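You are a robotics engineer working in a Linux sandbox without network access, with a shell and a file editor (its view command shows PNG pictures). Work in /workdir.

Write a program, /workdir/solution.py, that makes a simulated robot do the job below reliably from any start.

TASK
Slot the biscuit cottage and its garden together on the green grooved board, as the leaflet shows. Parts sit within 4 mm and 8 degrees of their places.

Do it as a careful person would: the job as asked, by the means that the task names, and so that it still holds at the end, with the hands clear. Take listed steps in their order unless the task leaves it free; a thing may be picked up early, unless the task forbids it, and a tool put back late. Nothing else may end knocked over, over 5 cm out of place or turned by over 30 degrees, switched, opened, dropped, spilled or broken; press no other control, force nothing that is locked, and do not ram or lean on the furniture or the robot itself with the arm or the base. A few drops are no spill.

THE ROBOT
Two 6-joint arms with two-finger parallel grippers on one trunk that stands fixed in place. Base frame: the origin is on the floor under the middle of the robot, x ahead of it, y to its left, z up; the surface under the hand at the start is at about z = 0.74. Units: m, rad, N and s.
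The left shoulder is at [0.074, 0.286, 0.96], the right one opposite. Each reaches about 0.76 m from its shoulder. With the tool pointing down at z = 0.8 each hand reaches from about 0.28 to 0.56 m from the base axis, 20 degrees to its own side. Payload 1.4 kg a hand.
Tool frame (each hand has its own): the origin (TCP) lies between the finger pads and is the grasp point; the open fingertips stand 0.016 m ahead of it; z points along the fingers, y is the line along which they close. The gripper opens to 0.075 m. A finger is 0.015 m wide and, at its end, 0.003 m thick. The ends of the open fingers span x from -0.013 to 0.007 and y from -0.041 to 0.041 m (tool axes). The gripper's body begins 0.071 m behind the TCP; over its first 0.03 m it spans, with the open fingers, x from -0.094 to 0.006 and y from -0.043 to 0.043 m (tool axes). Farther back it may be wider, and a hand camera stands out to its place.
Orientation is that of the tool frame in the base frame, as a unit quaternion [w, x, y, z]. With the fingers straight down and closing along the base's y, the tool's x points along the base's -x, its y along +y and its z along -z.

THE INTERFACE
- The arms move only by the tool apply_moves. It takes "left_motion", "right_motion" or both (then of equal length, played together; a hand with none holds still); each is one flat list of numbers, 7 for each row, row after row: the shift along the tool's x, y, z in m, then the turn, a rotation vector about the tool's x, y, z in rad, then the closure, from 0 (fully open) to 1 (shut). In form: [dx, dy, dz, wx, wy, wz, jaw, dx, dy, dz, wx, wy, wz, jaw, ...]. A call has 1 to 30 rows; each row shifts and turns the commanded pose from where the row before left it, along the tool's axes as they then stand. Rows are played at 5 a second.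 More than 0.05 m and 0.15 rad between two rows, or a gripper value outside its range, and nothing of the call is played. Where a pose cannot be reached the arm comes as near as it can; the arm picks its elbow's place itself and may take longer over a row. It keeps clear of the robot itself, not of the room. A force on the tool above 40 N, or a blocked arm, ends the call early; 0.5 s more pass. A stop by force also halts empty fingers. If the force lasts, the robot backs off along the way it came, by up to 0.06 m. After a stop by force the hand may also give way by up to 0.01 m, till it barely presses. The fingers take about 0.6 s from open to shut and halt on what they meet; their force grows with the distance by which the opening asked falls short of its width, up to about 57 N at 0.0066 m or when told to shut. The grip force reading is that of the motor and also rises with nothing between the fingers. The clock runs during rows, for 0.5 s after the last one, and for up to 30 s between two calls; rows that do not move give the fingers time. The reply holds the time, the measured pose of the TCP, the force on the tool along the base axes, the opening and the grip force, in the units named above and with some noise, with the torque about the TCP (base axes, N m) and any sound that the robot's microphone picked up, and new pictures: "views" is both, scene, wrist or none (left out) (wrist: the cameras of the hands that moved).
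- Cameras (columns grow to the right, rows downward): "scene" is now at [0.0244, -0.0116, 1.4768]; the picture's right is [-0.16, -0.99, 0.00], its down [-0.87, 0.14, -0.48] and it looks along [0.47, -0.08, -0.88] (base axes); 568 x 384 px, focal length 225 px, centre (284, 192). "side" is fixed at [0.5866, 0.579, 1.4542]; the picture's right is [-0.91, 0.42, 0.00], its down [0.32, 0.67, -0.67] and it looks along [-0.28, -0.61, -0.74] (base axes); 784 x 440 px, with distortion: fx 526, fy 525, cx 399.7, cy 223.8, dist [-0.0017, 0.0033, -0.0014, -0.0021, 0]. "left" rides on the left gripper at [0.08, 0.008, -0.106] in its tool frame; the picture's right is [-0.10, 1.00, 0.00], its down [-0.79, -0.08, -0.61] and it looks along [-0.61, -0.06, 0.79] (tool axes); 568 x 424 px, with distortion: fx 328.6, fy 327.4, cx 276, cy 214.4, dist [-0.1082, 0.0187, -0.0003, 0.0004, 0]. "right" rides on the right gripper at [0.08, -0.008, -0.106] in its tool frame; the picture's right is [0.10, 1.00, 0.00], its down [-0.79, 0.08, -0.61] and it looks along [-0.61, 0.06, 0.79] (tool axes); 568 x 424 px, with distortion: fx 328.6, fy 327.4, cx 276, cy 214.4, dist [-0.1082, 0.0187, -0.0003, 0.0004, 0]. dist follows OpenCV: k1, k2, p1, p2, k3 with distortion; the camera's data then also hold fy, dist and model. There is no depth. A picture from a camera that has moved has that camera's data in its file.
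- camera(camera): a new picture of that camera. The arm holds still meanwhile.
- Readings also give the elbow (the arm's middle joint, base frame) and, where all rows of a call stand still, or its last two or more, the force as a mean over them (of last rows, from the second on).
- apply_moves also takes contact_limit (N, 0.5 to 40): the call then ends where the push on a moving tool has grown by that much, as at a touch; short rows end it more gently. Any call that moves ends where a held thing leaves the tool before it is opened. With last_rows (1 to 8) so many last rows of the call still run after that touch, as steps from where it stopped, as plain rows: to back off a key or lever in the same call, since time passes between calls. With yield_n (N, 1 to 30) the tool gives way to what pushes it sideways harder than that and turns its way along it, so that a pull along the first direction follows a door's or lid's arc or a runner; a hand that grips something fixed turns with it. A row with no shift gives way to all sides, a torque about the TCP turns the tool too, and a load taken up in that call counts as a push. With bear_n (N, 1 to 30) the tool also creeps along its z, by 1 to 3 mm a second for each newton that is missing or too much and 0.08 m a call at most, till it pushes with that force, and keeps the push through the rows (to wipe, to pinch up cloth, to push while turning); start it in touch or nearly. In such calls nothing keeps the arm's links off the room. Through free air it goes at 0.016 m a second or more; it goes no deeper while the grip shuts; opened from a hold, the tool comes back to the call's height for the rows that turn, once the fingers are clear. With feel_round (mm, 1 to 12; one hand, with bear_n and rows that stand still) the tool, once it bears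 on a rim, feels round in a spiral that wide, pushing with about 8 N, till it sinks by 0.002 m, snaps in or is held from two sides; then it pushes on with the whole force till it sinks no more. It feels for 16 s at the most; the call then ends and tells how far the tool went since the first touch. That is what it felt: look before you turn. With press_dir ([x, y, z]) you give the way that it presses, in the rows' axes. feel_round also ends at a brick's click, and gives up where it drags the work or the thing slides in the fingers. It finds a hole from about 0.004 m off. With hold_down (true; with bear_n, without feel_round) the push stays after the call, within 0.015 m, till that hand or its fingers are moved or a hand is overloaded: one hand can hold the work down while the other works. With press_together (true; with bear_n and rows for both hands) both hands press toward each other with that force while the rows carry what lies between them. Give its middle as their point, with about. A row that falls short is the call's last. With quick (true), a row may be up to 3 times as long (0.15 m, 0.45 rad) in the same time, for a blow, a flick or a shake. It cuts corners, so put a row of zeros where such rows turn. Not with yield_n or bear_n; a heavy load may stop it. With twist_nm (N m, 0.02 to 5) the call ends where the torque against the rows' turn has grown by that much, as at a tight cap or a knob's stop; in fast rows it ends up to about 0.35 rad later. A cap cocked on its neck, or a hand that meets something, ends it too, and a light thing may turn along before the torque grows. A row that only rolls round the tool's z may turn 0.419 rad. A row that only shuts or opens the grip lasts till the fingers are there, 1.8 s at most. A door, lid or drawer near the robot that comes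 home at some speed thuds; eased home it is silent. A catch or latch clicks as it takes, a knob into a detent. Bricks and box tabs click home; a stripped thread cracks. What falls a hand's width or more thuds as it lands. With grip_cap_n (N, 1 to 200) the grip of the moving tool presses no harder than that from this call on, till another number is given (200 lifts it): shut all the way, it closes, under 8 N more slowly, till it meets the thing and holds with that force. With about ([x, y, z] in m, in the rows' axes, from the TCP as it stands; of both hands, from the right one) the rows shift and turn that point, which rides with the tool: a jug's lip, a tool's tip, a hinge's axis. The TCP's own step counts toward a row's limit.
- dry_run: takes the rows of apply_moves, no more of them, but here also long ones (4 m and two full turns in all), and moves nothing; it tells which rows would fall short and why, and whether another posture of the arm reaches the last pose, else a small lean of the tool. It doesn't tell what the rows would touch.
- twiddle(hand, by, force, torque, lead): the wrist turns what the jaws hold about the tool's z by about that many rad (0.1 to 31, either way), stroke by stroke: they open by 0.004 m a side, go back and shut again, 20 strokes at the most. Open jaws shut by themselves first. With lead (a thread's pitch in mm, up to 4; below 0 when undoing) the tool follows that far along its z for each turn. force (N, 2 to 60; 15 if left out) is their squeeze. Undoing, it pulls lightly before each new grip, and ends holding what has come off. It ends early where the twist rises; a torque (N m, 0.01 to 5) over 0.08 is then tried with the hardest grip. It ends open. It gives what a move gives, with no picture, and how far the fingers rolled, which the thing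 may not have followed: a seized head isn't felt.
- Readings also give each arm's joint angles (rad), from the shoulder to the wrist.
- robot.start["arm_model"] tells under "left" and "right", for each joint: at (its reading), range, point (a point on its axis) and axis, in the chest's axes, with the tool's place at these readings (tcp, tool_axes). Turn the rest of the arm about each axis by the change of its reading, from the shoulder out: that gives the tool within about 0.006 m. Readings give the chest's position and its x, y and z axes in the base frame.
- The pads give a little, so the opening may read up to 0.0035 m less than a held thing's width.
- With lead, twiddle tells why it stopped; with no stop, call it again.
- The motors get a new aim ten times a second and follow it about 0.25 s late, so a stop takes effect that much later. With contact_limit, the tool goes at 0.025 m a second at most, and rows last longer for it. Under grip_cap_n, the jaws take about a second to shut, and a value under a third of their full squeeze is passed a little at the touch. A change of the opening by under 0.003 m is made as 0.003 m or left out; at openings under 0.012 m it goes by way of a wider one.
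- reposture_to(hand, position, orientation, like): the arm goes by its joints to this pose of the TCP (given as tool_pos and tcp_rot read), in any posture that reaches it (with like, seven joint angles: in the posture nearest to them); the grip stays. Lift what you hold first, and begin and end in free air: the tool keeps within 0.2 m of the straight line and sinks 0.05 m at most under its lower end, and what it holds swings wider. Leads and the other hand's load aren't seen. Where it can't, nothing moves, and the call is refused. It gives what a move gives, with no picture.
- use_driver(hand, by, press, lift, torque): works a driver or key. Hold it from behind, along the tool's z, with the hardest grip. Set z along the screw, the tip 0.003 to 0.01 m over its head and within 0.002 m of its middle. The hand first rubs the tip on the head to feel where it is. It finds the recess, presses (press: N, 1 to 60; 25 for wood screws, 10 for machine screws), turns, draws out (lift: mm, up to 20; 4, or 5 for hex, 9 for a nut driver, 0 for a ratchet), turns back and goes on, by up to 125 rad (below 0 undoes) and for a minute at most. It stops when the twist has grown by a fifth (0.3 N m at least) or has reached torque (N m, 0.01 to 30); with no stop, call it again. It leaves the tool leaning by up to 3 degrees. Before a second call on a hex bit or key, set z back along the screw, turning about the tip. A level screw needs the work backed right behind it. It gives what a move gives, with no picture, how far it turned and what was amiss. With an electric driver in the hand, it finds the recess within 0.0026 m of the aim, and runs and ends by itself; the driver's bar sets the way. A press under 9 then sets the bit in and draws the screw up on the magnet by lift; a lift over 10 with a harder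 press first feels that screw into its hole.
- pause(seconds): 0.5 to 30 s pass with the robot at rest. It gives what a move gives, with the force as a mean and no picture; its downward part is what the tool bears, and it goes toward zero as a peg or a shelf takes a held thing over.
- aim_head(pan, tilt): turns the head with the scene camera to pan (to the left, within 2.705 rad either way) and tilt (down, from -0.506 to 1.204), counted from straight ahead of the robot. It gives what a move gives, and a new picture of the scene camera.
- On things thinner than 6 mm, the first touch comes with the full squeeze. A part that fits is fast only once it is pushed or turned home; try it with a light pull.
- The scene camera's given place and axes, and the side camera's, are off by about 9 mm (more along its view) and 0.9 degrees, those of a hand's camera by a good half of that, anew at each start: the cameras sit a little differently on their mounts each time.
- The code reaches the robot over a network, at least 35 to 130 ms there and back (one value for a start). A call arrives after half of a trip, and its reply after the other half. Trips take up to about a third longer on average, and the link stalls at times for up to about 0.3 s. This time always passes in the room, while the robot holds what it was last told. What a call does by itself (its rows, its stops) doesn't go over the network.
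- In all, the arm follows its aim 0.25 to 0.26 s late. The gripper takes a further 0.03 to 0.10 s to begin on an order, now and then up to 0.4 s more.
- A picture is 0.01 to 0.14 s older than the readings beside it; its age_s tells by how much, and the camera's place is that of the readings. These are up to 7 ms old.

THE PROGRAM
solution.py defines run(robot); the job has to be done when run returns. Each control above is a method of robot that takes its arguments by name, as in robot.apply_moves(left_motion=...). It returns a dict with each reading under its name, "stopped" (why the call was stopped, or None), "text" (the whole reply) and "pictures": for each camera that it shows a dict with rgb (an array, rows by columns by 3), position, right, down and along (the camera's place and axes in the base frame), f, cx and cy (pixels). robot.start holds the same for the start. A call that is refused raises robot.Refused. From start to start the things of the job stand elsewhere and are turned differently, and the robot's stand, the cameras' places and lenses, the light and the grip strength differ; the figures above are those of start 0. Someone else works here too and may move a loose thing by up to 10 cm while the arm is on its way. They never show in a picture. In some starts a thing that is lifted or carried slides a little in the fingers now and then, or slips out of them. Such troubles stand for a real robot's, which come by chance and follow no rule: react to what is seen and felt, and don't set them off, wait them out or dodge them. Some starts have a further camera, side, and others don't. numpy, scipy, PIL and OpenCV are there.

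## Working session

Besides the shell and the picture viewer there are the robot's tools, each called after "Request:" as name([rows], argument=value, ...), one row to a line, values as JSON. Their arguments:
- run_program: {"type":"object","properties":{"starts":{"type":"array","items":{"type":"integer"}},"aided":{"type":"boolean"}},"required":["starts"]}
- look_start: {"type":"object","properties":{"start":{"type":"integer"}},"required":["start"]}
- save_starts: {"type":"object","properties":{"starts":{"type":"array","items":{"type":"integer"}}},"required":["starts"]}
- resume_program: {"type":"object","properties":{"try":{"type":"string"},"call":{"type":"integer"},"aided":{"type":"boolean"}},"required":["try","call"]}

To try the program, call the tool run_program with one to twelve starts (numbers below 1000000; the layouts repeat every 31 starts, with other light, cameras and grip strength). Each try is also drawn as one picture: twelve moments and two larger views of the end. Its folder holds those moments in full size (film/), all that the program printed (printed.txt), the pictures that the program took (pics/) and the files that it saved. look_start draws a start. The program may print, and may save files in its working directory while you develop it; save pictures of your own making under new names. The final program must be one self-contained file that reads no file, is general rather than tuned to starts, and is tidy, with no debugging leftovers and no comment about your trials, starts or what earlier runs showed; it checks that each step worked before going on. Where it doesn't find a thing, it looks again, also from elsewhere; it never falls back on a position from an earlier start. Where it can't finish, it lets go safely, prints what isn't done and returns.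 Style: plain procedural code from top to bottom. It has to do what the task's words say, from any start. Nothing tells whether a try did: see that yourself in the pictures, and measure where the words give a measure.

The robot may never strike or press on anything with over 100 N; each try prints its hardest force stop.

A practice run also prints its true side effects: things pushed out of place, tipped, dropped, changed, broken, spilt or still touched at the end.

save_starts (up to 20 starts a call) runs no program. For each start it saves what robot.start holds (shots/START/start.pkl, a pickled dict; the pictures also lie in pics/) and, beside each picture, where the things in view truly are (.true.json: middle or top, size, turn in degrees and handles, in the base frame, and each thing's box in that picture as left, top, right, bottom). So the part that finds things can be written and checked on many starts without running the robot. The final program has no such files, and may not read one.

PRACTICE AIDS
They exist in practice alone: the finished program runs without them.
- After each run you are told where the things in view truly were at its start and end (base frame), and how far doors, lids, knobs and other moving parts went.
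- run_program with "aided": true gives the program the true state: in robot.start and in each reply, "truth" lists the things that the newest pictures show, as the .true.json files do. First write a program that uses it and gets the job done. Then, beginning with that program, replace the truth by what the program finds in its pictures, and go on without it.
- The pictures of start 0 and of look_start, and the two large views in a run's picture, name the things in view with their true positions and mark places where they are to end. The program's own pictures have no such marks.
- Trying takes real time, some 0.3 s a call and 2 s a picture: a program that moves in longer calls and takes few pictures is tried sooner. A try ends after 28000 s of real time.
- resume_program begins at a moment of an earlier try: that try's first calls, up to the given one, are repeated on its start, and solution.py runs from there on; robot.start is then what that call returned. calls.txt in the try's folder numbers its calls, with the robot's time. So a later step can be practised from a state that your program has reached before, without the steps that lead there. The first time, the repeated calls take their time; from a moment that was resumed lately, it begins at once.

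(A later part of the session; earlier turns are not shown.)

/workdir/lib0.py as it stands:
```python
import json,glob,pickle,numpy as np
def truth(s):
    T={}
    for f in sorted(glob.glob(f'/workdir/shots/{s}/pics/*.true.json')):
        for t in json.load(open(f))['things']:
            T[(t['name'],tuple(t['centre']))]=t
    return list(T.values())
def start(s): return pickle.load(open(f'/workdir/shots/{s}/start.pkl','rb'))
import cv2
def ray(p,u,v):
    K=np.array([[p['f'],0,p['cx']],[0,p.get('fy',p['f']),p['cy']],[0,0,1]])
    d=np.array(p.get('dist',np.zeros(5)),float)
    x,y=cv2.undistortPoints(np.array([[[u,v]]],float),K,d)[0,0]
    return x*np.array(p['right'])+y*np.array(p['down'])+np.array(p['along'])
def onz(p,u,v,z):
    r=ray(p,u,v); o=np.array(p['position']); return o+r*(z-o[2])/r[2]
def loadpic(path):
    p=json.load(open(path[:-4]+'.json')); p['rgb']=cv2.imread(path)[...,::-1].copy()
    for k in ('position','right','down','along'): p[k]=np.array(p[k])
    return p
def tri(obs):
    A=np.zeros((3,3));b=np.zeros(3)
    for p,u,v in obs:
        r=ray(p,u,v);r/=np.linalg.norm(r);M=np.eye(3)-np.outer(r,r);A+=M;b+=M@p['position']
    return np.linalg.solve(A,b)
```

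```bash
cd /workdir; cat > devlib.py <<'E'
import numpy as np, os, sys, pickle, json
from scipy.spatial.transform import Rotation as Rot
def quat(q): return Rot.from_quat([q[1],q[2],q[3],q[0]]).as_matrix()
DOWN=np.diag([-1.,1,-1])
def pitch(a,yaw=0,roll=0): return Rot.from_euler('z',yaw,degrees=True).as_matrix()@Rot.from_euler('y',-a,degrees=True).as_matrix()@DOWN@Rot.from_euler('z',roll,degrees=True).as_matrix()
class Dev:
    def __init__(s,robot):
        s.robot=robot; s.log=[robot.start]; s.jaw={'left':0,'right':0}
        s.cmd={h:[np.array(robot.start[h+'_tool_pos']),quat(robot.start[h+'_tcp_rot'])] for h in ('left','right')}
    def go(s,h,p,R=None,jaw=None,hold=0,step=.03,**k):
        p0,R0=s.cmd[h]; p=np.array(p,float)
        if R is None: R=R0
        if jaw is None: jaw=s.jaw[h]
        s.jaw[h]=jaw
        w=Rot.from_matrix(R0.T@R).as_rotvec()
        n=int(max(1,np.ceil(np.linalg.norm(p-p0)/step),np.ceil(np.linalg.norm(w)/.14)))
        rows=[];Rk=R0
        for i in range(n):
            rows+=[*(Rk.T@(p-p0)/n),*(w/n),jaw]; Rk=Rk@Rot.from_rotvec(w/n).as_matrix()
        rows+=[0,0,0,0,0,0,jaw]*hold
        r=s.robot.apply_moves(**{h+'_motion':[float(x) for x in rows]},**k)
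        s.cmd[h]=[p,R]
        print(h,'cmd',p.round(4),'err',((r[h+'_tool_pos']-p)*1000).round(1),np.degrees(Rot.from_matrix(quat(r[h+'_tcp_rot'])@R.T).as_rotvec()).round(2),r['stopped'],r[h+'_force'],r[h+'_grip_width'],r['t'])
        s.log.append(r)
        return r
    def save(s): pickle.dump(s.log,open('log.pkl','wb'))
E
cat > solution.py <<'E'
import sys; sys.path.insert(0,'/workdir')
from devlib import *
def run(robot):
    d=Dev(robot); go=d.go
    go('right',[.35,-.15,1.02],pitch(30))
    TL=np.array([.70,.133,.994]); ex=np.array([.127,-.992,0]); dn=np.array([-.115,-.015,-.25]); n=np.cross(dn,ex); n/=np.linalg.norm(n)
    if n[0]>0: n=-n
    print(n)
    for b,us in ((.2,(.05,.155,.26,.36)),(.62,(.36,.26,.155,.05))):
        for u in us:
            go('right',TL+ex*u+dn*b+n*.04,pitch(55,7),views='wrist',hold=1)
    go('right',[.45,-.05,1.0],pitch(30))
    d.save()
E
```

```text
(no output)
```

Request:
run_program(starts=[3])

```text
start 3: the program ran to its end; ended at 18 s after 10 calls; force stops 0; side effects: none; picture: runs/005_start3/film.png
truly, at the start (base frame, m): grooved board middle [0.361, -0.009, 0.747], turned -13.0 degrees; wall biscuit middle [0.448, 0.263, 0.778], turned -90.0 degrees; wall biscuit middle [0.406, 0.263, 0.778], turned -90.0 degrees; gable biscuit middle [0.532, 0.264, 0.807], turned -90.0 degrees; gable biscuit middle [0.49, 0.264, 0.807], turned -90.0 degrees; cleft tree biscuit middle [0.46, -0.336, 0.784], turned -90.0 degrees; pointed tree biscuit middle [0.505, -0.244, 0.793], turned -90.0 degrees; frog biscuit middle [0.46, -0.244, 0.775], turned -90.0 degrees; toadstool biscuit middle [0.415, -0.336, 0.772], turned -90.0 degrees; fence biscuit middle [0.37, -0.336, 0.767], turned -90.0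 degrees; fence biscuit middle [0.37, -0.244, 0.767], turned -90.0 degrees; fence biscuit middle [0.325, -0.336, 0.767], turned -90.0 degrees; fence biscuit middle [0.325, -0.244, 0.767], turned -90.0 degrees; gate biscuit middle [0.415, -0.244, 0.771], turned -90.0 degrees; roof biscuit middle [0.324, 0.278, 0.744], turned -83.0 degrees; roof biscuit middle [0.216, 0.29, 0.744], turned -85.0 degrees
truly, at the end (base frame, m): grooved board middle [0.361, -0.009, 0.747], turned -13.0 degrees; wall biscuit middle [0.448, 0.263, 0.778], turned -90.0 degrees; wall biscuit middle [0.406, 0.263, 0.778], turned -90.0 degrees; gable biscuit middle [0.532, 0.264, 0.807], turned -90.0 degrees; gable biscuit middle [0.49, 0.264, 0.807], turned -90.0 degrees; cleft tree biscuit middle [0.46, -0.336, 0.784], turned -90.0 degrees; pointed tree biscuit middle [0.505, -0.244, 0.793], turned -90.0 degrees; frog biscuit middle [0.46, -0.244, 0.775], turned -90.0 degrees; toadstool biscuit middle [0.415, -0.336, 0.772], turned -90.0 degrees; fence biscuit middle [0.37, -0.336, 0.767], turned -90.0 degrees; fence biscuit middle [0.37, -0.244, 0.767], turned -90.0 degrees; fence biscuit middle [0.325, -0.336, 0.767], turned -90.0 degrees; fence biscuit middle [0.325, -0.244, 0.767], turned -90.0 degrees; gate biscuit middle [0.415, -0.244, 0.771], turned -90.0 degrees; roof biscuit middle [0.324, 0.278, 0.744], turned -83.0 degrees; roof biscuit middle [0.216, 0.29, 0.744], turned -85.0 degrees
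right cmd [ 0.35 -0.15  1.02] err [ 0.1 -2.4 -3.6] [-0.36  0.57  0.02] None [-1.4, -2.5, -1.5] 0.0751 1.8
[-0.89980024 -0.1151962   0.42081988]
right cmd [0.6474 0.0758 0.9608] err [-45.4 -35.7  19. ] [ 0.38  3.13 -1.14] None [-2.1, -0.9, 1.2] 0.0751 4.8
right cmd [ 0.6607 -0.0284  0.9608] err [-51.3 -39.8  -6.1] [-1.36  5.69 -1.57] None [-9.2, -5.0, -2.7] 0.0751 6.4
right cmd [ 0.674  -0.1325  0.9608] err [-48.9 -36.    2.3] [-0.5   4.25 -1.57] None [2.5, 1.2, 0.2] 0.0751 8.0
right cmd [ 0.6867 -0.2317  0.9608] err [-53.6 -39.2   2.4] [-0.31  4.37 -1.46] None [-5.0, 0.2, -1.6] 0.0751 9.6
right cmd [ 0.6384 -0.238   0.8558] err [-60.3 -35.2   9.6] [-0.4   4.21 -1.51] None [2.3, 0.8, -0.5] 0.0751 11.2
right cmd [ 0.6257 -0.1388  0.8558] err [-56.3 -32.8  13.3] [-0.1   3.35 -0.74] None [-2.0, -0.8, 0.4] 0.0751 12.8
right cmd [ 0.6124 -0.0347  0.8558] err [-54.3 -36.3  12.5] [-0.22  3.6  -0.79] None [-1.9, -1.9, 0.5] 0.0751 14.4
right cmd [0.5991 0.0695 0.8558] err [-52.5 -36.1  15.5] [-0.17  3.61 -0.89] None [-1.7, -2.5, 0.3] 0.0751 16.0
right cmd [ 0.45 -0.05  1.  ] err [-42.8 -31.2  18.2] [-0.49  3.76 -0.84] None [4.2, 4.3, 2.1] 0.0751 18.2
```

```bash
cd /workdir; python3 -c "
import cv2,glob,numpy as np,pickle
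f=sorted(glob.glob('runs/005_start3/pics/*right.png'))[-8:]
ims=[cv2.resize(cv2.imread(i)[::-1,::-1][190:,100:480],None,fx=2.2,fy=2.2,interpolation=cv2.INTER_CUBIC) for i in f]
cv2.imwrite('v/a.png',np.vstack([np.hstack(ims[i:i+2]) for i in range(0,8,2)]))
print(pickle.load(open('runs/005_start3/log.pkl','rb'))[2]['text'])
"
```

```text
t: 4.8
left_tool_pos: [0.3, 0.3973, 0.9518]
left_tcp_rot: [-0.004, -0.001, 1.0, 0.008]
left_force: [-0.1, 0.1, 0.1]
left_wrist_torque: [-0.02, 0.0, -0.02]
left_grip_width: 0.0751
left_gripper_force: 0.0
left_joint angles: [-0.321, 0.117, 0.0, 1.817, 1.213, 1.588, -0.318]
left_elbow: [0.1079, 0.3161, 1.2219]
right_tool_pos: [0.602, 0.0401, 0.9798]
right_tcp_rot: [0.437, -0.043, 0.898, 0.028]
right_force: [-2.1, -0.9, 1.2]
right_wrist_torque: [0.01, 0.06, 0.04]
right_grip_width: 0.0751
right_gripper_force: 0.0
right_joint angles: [0.641, 1.143, 0.0, 0.274, 0.892, 1.977, 0.363]
right_elbow: [0.2693, -0.145, 1.07]
right hand out of reach, approached as far as the arm can: row 12 (row 12: the arm is stretched; short by 0.029 m and 0.035 rad)
right joints allow a turn about the tool's z of: [1.571, 0.0]
chest position: [0.0001, 0.0, 0.9599]
chest axes: [[1.0, 0.0, 0.0], [0.0, 1.0, 0.0], [0.0, 0.0, 1.0]]
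head pan, tilt: [0.199, 0.995]
```

View /workdir/v/a.png

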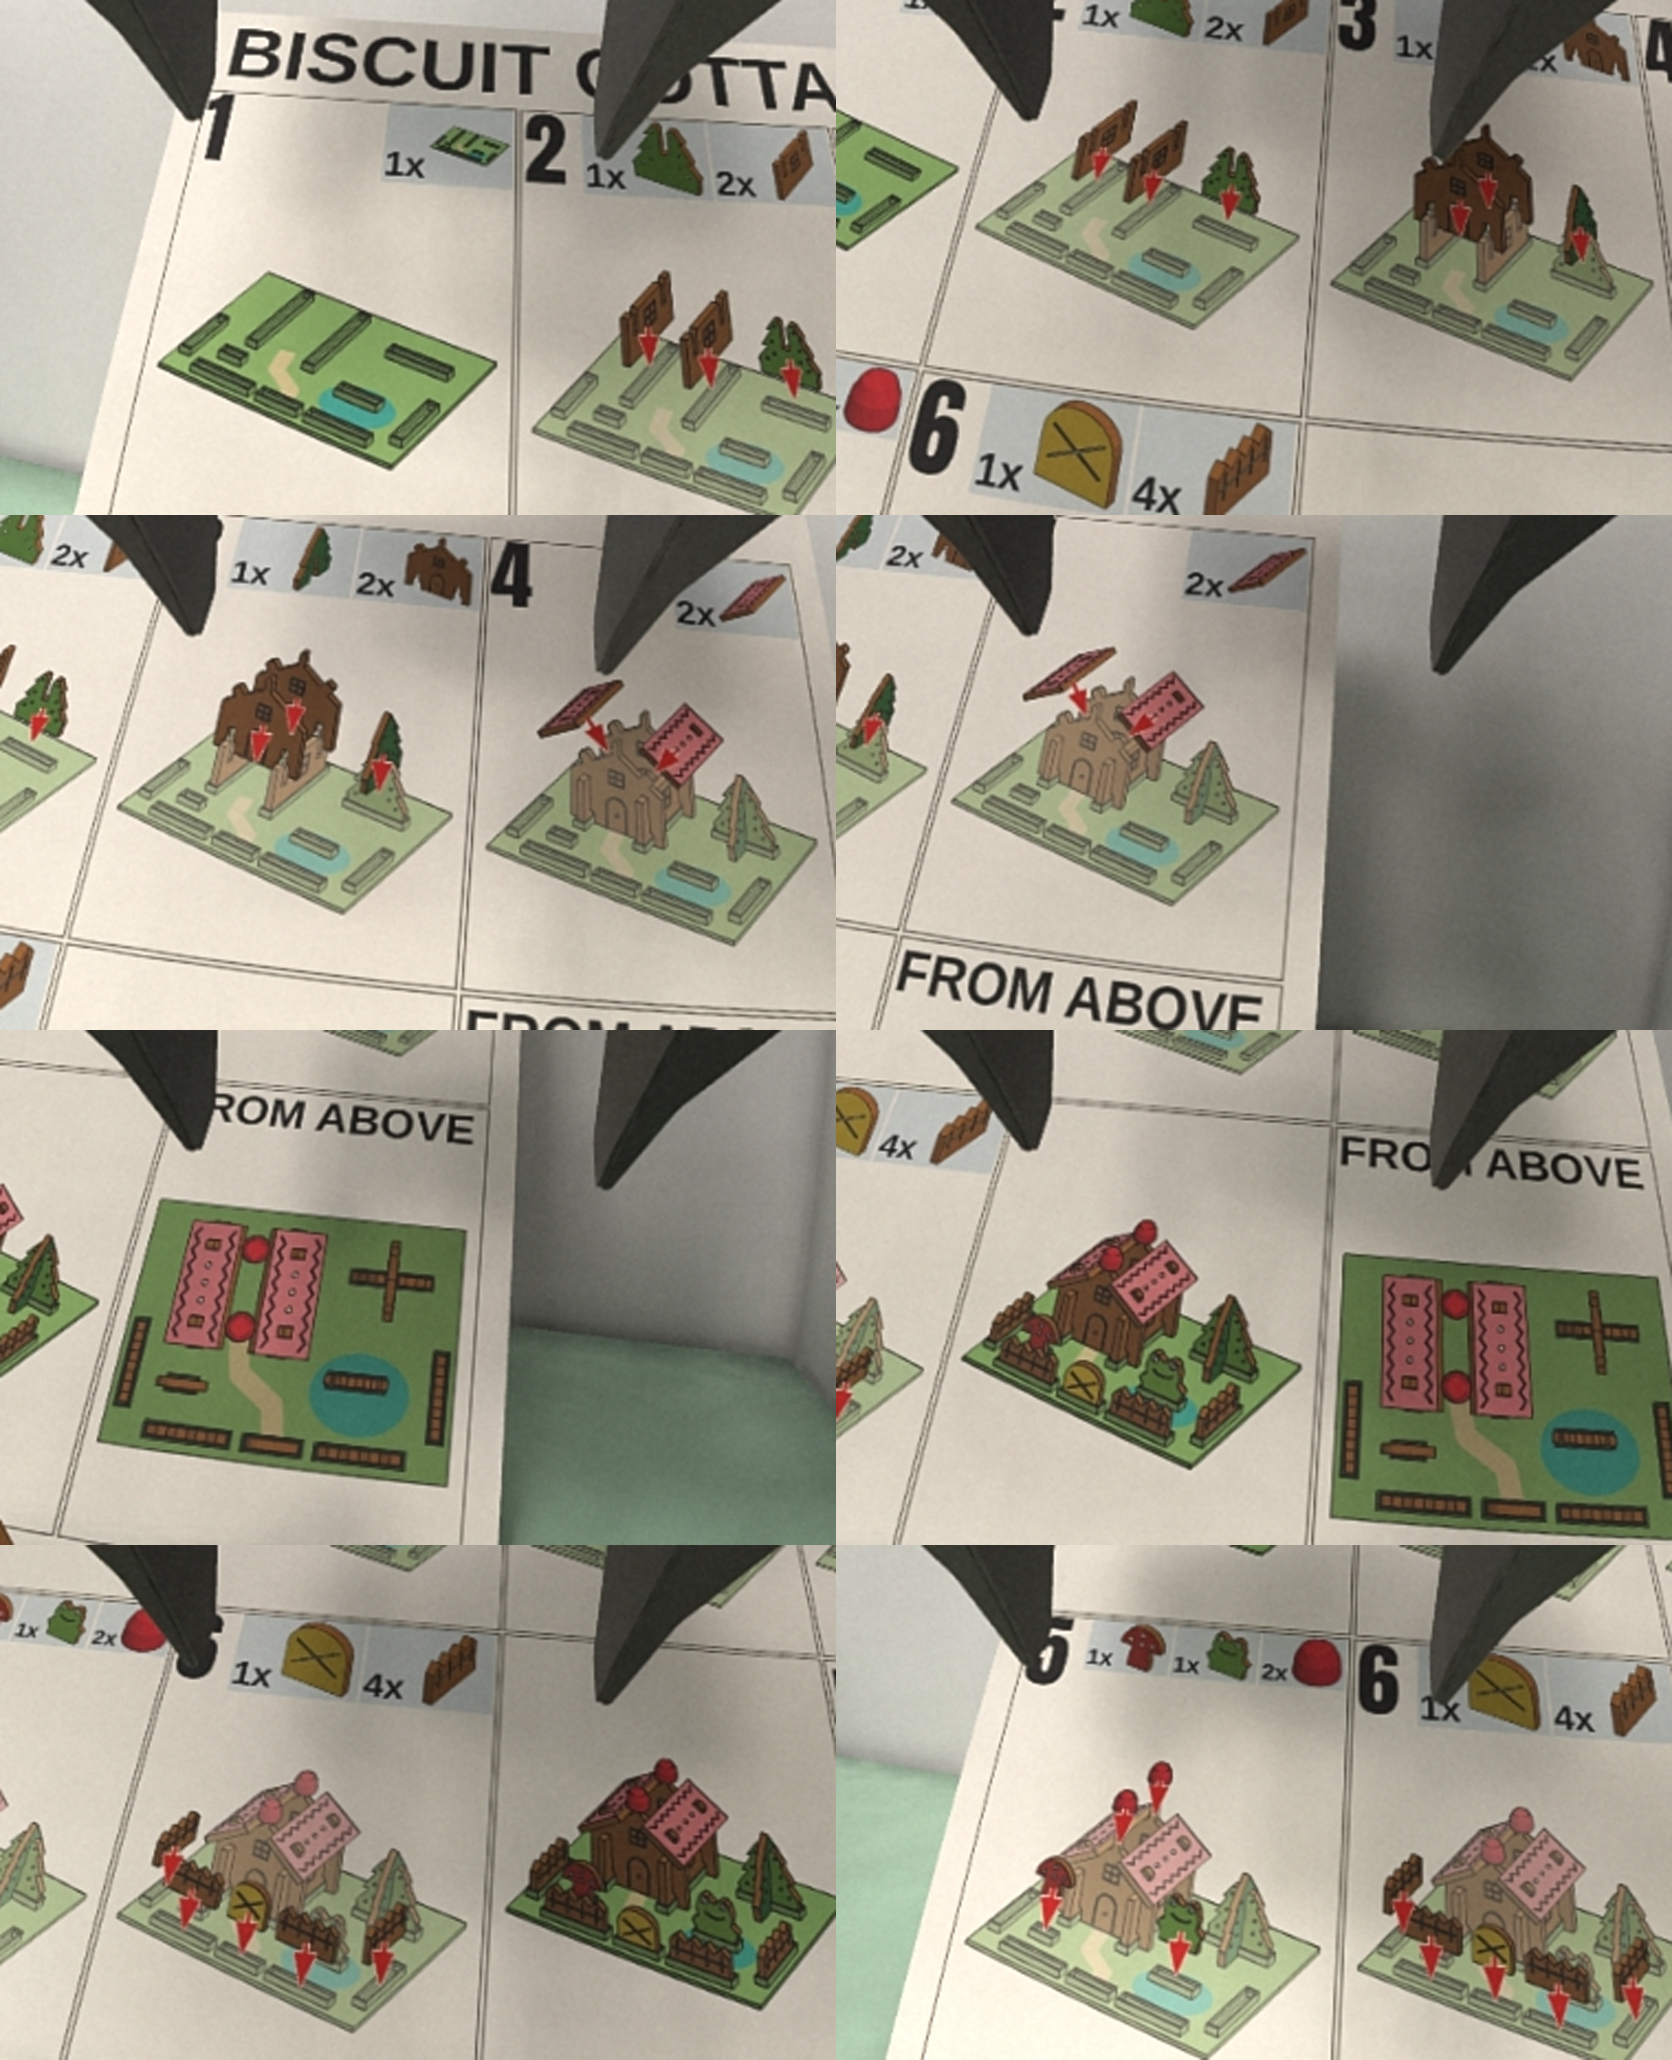

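```bash
cd /workdir
cat > solution.py <<'E'
import sys; sys.path.insert(0,'/workdir')
from devlib import *
def run(robot):
    d=Dev(robot); go=d.go
    B=np.array([.374,-.005,.754])
    go('left',[.3,.36,.98])
    k=dict(views='wrist',hold=1)
    go('right',[.40,-.02,.95],pitch(0),**k)
    go('right',[.44,-.02,.88],pitch(0),**k)
    for p in ([.36,-.07,.78],[.36,.07,.78],[.46,.07,.78],[.46,-.07,.78]):
        go('right',p,pitch(0),**k)
    for yaw in (90,-90,45,-45):
        go('right',[.38,0,.86],pitch(0,0))
        go('right',[.38,0,.86],pitch(0,yaw),**k)
        go('right',[.38,0,.78],pitch(0,yaw),**k)
    go('right',[.38,0,.86],pitch(0,0))
    go('right',[.38,0,.80],pitch(0,0),jaw=1,hold=4,views='wrist')
    go('right',[.38,0,.80],pitch(0,0),jaw=.89,hold=4,views='wrist')
    go('right',[.38,0,.80],pitch(0,0),jaw=.6,hold=4,views='wrist')
    go('right',[.38,0,.9],pitch(0,0),jaw=0,hold=4)
    go('right',[.44,-.28,.9],pitch(0,0),**k)
    go('right',[.44,-.28,.87],pitch(0,-60),**k)
    go('right',[.40,-.28,.83],pitch(30,0),**k)
    go('right',[.40,-.28,.95],pitch(0,0))
    go('left',[.38,.26,.95],pitch(0,0),**k)
    go('left',[.36,.26,.82],pitch(0,0),**k)
    go('left',[.36,.26,.84],pitch(40,0),**k)
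    go('left',[.44,.26,.91],pitch(0,0),**k)
    go('left',[.46,.26,.91],pitch(0,90),**k)
    d.save()
E
```

```text
(no output)
```

Request:
run_program(starts=[5], aided=true)

```text
start 5: the program ran to its end; ended at 68 s after 33 calls; force stops 0; side effects: none; picture: runs/006_start5/film.png
truly, at the start (base frame, m): grooved board middle [0.374, -0.005, 0.747], turned -86.0 degrees; wall biscuit middle [0.429, 0.265, 0.778], turned -82.0 degrees; wall biscuit middle [0.388, 0.259, 0.778], turned -82.0 degrees; gable biscuit middle [0.513, 0.276, 0.807], turned -82.0 degrees; gable biscuit middle [0.471, 0.27, 0.807], turned -82.0 degrees; cleft tree biscuit middle [0.481, -0.346, 0.784], turned -94.0 degrees; pointed tree biscuit middle [0.533, -0.258, 0.793], turned -94.0 degrees; frog biscuit middle [0.488, -0.254, 0.775], turned -94.0 degrees; toadstool biscuit middle [0.437, -0.343, 0.772], turned -94.0 degrees; fence biscuit middle [0.392, -0.34, 0.767], turned -94.0 degrees; fence biscuit middle [0.398, -0.248, 0.767], turned -94.0 degrees; fence biscuit middle [0.347, -0.337, 0.767], turned -94.0 degrees; fence biscuit middle [0.353, -0.245, 0.767], turned -94.0 degrees; gate biscuit middle [0.443, -0.251, 0.771], turned -94.0 degrees; roof biscuit middle [0.309, 0.233, 0.744], turned -99.0 degrees; roof biscuit middle [0.223, 0.228, 0.744], turned -87.0 degrees
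truly, at the end (base frame, m): grooved board middle [0.375, -0.018, 0.747], turned -86.0 degrees; wall biscuit middle [0.429, 0.265, 0.778], turned -82.0 degrees; wall biscuit middle [0.388, 0.259, 0.778], turned -82.0 degrees; gable biscuit middle [0.513, 0.276, 0.807], turned -82.0 degrees; gable biscuit middle [0.471, 0.27, 0.807], turned -82.0 degrees; cleft tree biscuit middle [0.481, -0.346, 0.784], turned -94.0 degrees; pointed tree biscuit middle [0.533, -0.258, 0.793], turned -94.0 degrees; frog biscuit middle [0.488, -0.254, 0.775], turned -94.0 degrees; toadstool biscuit middle [0.437, -0.343, 0.772], turned -94.0 degrees; fence biscuit middle [0.392, -0.34, 0.767], turned -94.0 degrees; fence biscuit middle [0.398, -0.248, 0.767], turned -94.0 degrees; fence biscuit middle [0.347, -0.337, 0.767], turned -94.0 degrees; fence biscuit middle [0.353, -0.245, 0.767], turned -94.0 degrees; gate biscuit middle [0.443, -0.251, 0.771], turned -94.0 degrees; roof biscuit middle [0.309, 0.233, 0.744], turned -99.0 degrees; roof biscuit middle [0.223, 0.228, 0.744], turned -87.0 degrees
9 17.9
right cmd [0.38 0.   0.78] err [-46.7 -12.4   1.7] [ 0.49 -0.32 -0.4 ] None [-0.5, -0.6, 0.4] 0.0749 19.3
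right cmd [0.38 0.   0.86] err [-47.7 -12.6  -4.5] [ 0.   -0.23  0.23] None [-5.1, -3.8, -1.3] 0.0749 22.4
right cmd [0.38 0.   0.86] err [-47.2 -16.   -2.6] [-0.    0.16 13.07] None [-0.6, 0.2, -1.3] 0.0749 25.2
right cmd [0.38 0.   0.78] err [-46.7 -15.1   0.7] [ 0.32 -0.49 13.07] None [-0.3, 0.0, 1.7] 0.0749 26.6
right cmd [0.38 0.   0.86] err [-46.3 -14.1  -0.1] [ 0.57 -0.46 12.74] None [6.1, 5.5, 0.9] 0.0749 29.6
right cmd [0.38 0.   0.86] err [-46.8 -15.   -0.4] [ 0.28 -0.38 12.49] None [-6.0, -7.5, -1.6] 0.0749 31.7
right cmd [0.38 0.   0.78] err [-46.3 -12.5   2.2] [ 0.43 -0.44 12.64] None [0.5, 0.2, 0.9] 0.0749 33.1
right cmd [0.38 0.   0.86] err [-47.6 -14.3  -3.2] [ 0.34  0.   13.1 ] None [6.3, 6.2, 0.2] 0.0749 35.0
right cmd [0.38 0.   0.86] err [-47.3 -14.9  -2.9] [ 0.03  0.36 12.95] None [1.7, 1.3, 2.1] 0.0749 37.0
right cmd [0.38 0.   0.78] err [-46.2 -12.8   0.5] [ 0.27 -0.24 12.84] None [0.0, 0.8, 0.1] 0.0749 38.4
right cmd [0.38 0.   0.86] err [-46.3 -13.2  -5.7] [ 0.23 -0.11 12.74] None [2.9, 2.9, -0.2] 0.0749 40.2
right cmd [0.38 0.   0.8 ] err [-45.1 -12.    2.1] [ 0.46 -0.23 12.74] None [1.2, 0.2, 1.2] 0.0 42.1
right cmd [0.38 0.   0.8 ] err [-45.6 -12.    0.9] [ 0.57 -0.34 12.74] None [-0.1, 0.6, 0.1] 0.008 43.9
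right cmd [0.38 0.   0.8 ] err [-45.4 -12.1   0. ] [ 0.34 -0.34 12.74] None [1.5, 0.5, -0.6] 0.0301 45.7
right cmd [0.38 0.   0.9 ] err [-45.4 -13.6  -5.3] [ 0.11  0.11 12.86] None [0.3, 0.0, -1.9] 0.0746 47.9
right cmd [ 0.44 -0.28  0.9 ] err [16.6  4.1 -1.7] [-0.34 -0.46 12.52] None [-2.8, -0.3, 0.0] 0.0746 50.8
right cmd [ 0.44 -0.28  0.87] err [12.4  5.9 -5. ] [ 0.17  0.3  13.08] None [0.8, 0.6, 0.6] 0.0746 53.2
right cmd [ 0.4  -0.28  0.83] err [15.  -3.8 -4.8] [-0.07  0.25 12.71] None [3.9, -0.2, 2.1] 0.0746 55.8
right cmd [ 0.4  -0.28  0.95] err [14.7 -5.4 -1.5] [ 0.57 -0.23 12.86] None [1.6, -0.2, -1.6] 0.0746 57.2
left cmd [0.38 0.26 0.95] err [-2.2  2.1 -0.2] [ 0.23  0.23 -0.11] None [-4.4, 1.0, -1.2] 0.0749 59.1
left cmd [0.36 0.26 0.82] err [1.1 2.  2.1] [ 0.23 -0.34  0.  ] None [0.4, 0.7, 1.6] 0.0749 60.9
left cmd [0.36 0.26 0.84] err [-0.3 -0.7 -0.9] [-0.18  0.27 -0.19] None [1.6, -0.1, -1.1] 0.0749 62.8
left cmd [0.44 0.26 0.91] err [-0.1  0.6  0.2] [0.23 0.   0.23] None [-9.3, 0.5, -2.4] 0.0749 64.6
left cmd [0.46 0.26 0.91] err [-1.1 -2.1 -3.3] [-0.08  0.41 -0.65] None [-0.3, 1.1, 1.0] 0.0749 67.8
```

```bash
cd /workdir; head -12 runs/006_start5/printed.txt; python3 -c "
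import cv2,glob,numpy as np,pickle
L=pickle.load(open('runs/006_start5/log.pkl','rb'))
for i,r in enumerate(L):
    b=[t for t in r.get('truth',[]) if t['name'].startswith('groo')]
    print(i,list(r.get('pictures',{})),b and (b[0]['centre'],b[0]['yaw']),[l for l in r['text'].split('\n') if 'reach' in l or 'sound' in l])
ims=[r['pictures'][c]['rgb'][::-1,::-1,::-1] for r in L[1:] for c in r.get('pictures',{})]
print(len(ims), L[2]['truth'][0])
cv2.imwrite('v/a.png',np.vstack([np.hstack(ims[i:i+3]) for i in range(0,12,3)]))
cv2.imwrite('v/b.png',np.vstack([np.hstack(ims[i:i+3]) for i in range(13,25,3)]))
"
```

```text
left cmd [0.3  0.36 0.98] err [ 0.5  2.1 -2.6] [ 0.69 -0.11  0.  ] None [0.0, -1.4, 0.9] 0.0749 2.6
right cmd [ 0.4  -0.02  0.95] err [ -5.1 -13.5   0.6] [ 0.69 -0.23  0.  ] None [-5.3, -3.4, -3.1] 0.0749 4.8
right cmd [ 0.44 -0.02  0.88] err [ -7.1 -13.3   2.2] [ 0.34  0.34 -0.34] None [-3.7, -2.5, -0.3] 0.0749 6.2
right cmd [ 0.36 -0.07  0.78] err [ -6.5 -13.5  -4.3] [ 0.23  0.46 -0.11] None [6.6, 3.9, -2.3] 0.0749 8.1
right cmd [0.36 0.07 0.78] err [ -4.7 -12.4   0.9] [ 0.92 -0.11  0.  ] None [-2.8, -3.4, -0.1] 0.0749 9.9
right cmd [0.46 0.07 0.78] err [-52.5 -17.2  -7. ] [-0.57  1.49 -0.34] None [-2.3, -2.1, 2.0] 0.0749 11.2
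right cmd [ 0.46 -0.07  0.78] err [-53.8 -13.2  -7.4] [ 0.    1.26 -0.34] None [-2.5, 0.0, -1.7] 0.0749 13.0
right cmd [0.38 0.   0.86] err [-50.1 -14.7  -3.3] [0.46 0.57 0.11] None [2.3, 0.6, -2.7] 0.0749 14.7
right cmd [0.38 0.   0.86] err [-48.  -14.8  -2.9] [ 0.    0.16 -0.65] None [0.4, 2.2, -0.3] 0.0749 17.9
right cmd [0.38 0.   0.78] err [-46.7 -12.4   1.7] [ 0.49 -0.32 -0.4 ] None [-0.5, -0.6, 0.4] 0.0749 19.3
right cmd [0.38 0.   0.86] err [-47.7 -12.6  -4.5] [ 0.   -0.23  0.23] None [-5.1, -3.8, -1.3] 0.0749 22.4
right cmd [0.38 0.   0.86] err [-47.2 -16.   -2.6] [-0.    0.16 13.07] None [-0.6, 0.2, -1.3] 0.0749 25.2
0 ['scene', 'right', 'left', 'side'] ([0.374, -0.005, 0.747], -86.0) []
1 [] ([0.374, -0.005, 0.747], -86.0) []
2 ['right'] ([0.374, -0.005, 0.747], -86.0) ['right hand out of reach, approached as far as the arm can: row 8 (row 8: joint 4 at its end (1 is at the shoulder); short by 0.014 m and 0.0 rad)']
3 ['right'] ([0.374, -0.005, 0.747], -86.0) []
4 ['right'] ([0.374, -0.005, 0.747], -86.0) []
5 ['right'] ([0.374, -0.005, 0.747], -86.0) []
6 ['right'] ([0.374, -0.005, 0.747], -86.0) ["right hand out of reach, approached as far as the arm can: row 3 (row 3: the arm can't take that pose from this posture; short by 0.017 m and 0.0 rad)"]
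7 ['right'] ([0.375, -0.018, 0.747], -86.0) []
8 [] ([0.375, -0.018, 0.747], -86.0) []
9 ['right'] ([0.375, -0.018, 0.747], -86.0) []
10 ['right'] ([0.375, -0.018, 0.747], -86.0) []
11 [] ([0.375, -0.018, 0.747], -86.0) []
12 ['right'] ([0.375, -0.018, 0.747], -86.0) ['right hand out of reach, approached as far as the arm can: row 11 (row 11: joint 6 at its end (1 is at the shoulder); short by 0.001 m and 0.087 rad)']
13 ['right'] ([0.375, -0.018, 0.747], -86.0) []
14 [] ([0.375, -0.018, 0.747], -86.0) []
15 ['right'] ([0.375, -0.018, 0.747], -86.0) []
16 ['right'] ([0.375, -0.018, 0.747], -86.0) []
17 [] ([0.375, -0.018, 0.747], -86.0) []
18 ['right'] ([0.375, -0.018, 0.747], -86.0) []
19 ['right'] ([0.375, -0.018, 0.747], -86.0) []
20 [] ([0.375, -0.018, 0.747], -86.0) []
21 ['right'] ([0.375, -0.018, 0.747], -86.0) []
22 ['right'] ([0.375, -0.018, 0.747], -86.0) []
23 ['right'] ([0.375, -0.018, 0.747], -86.0) []
24 [] ([0.375, -0.018, 0.747], -86.0) []
25 ['right'] ([0.375, -0.018, 0.747], -86.0) []
26 ['right'] ([0.375, -0.018, 0.747], -86.0) []
27 ['right'] ([0.375, -0.018, 0.747], -86.0) []
28 [] ([0.375, -0.018, 0.747], -86.0) []
29 ['left'] ([0.375, -0.018, 0.747], -86.0) []
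30 ['left'] ([0.375, -0.018, 0.747], -86.0) []
31 ['left'] ([0.375, -0.018, 0.747], -86.0) []
32 ['left'] ([0.375, -0.018, 0.747], -86.0) []
33 ['left'] ([0.375, -0.018, 0.747], -86.0) []
25 {'name': 'grooved board', 'centre': [0.374, -0.005, 0.747], 'size': [0.29, 0.215, 0.014], 'yaw': -86.0, 'tilt': 0, 'foot_top_z': [0.74, 0.754]}
```

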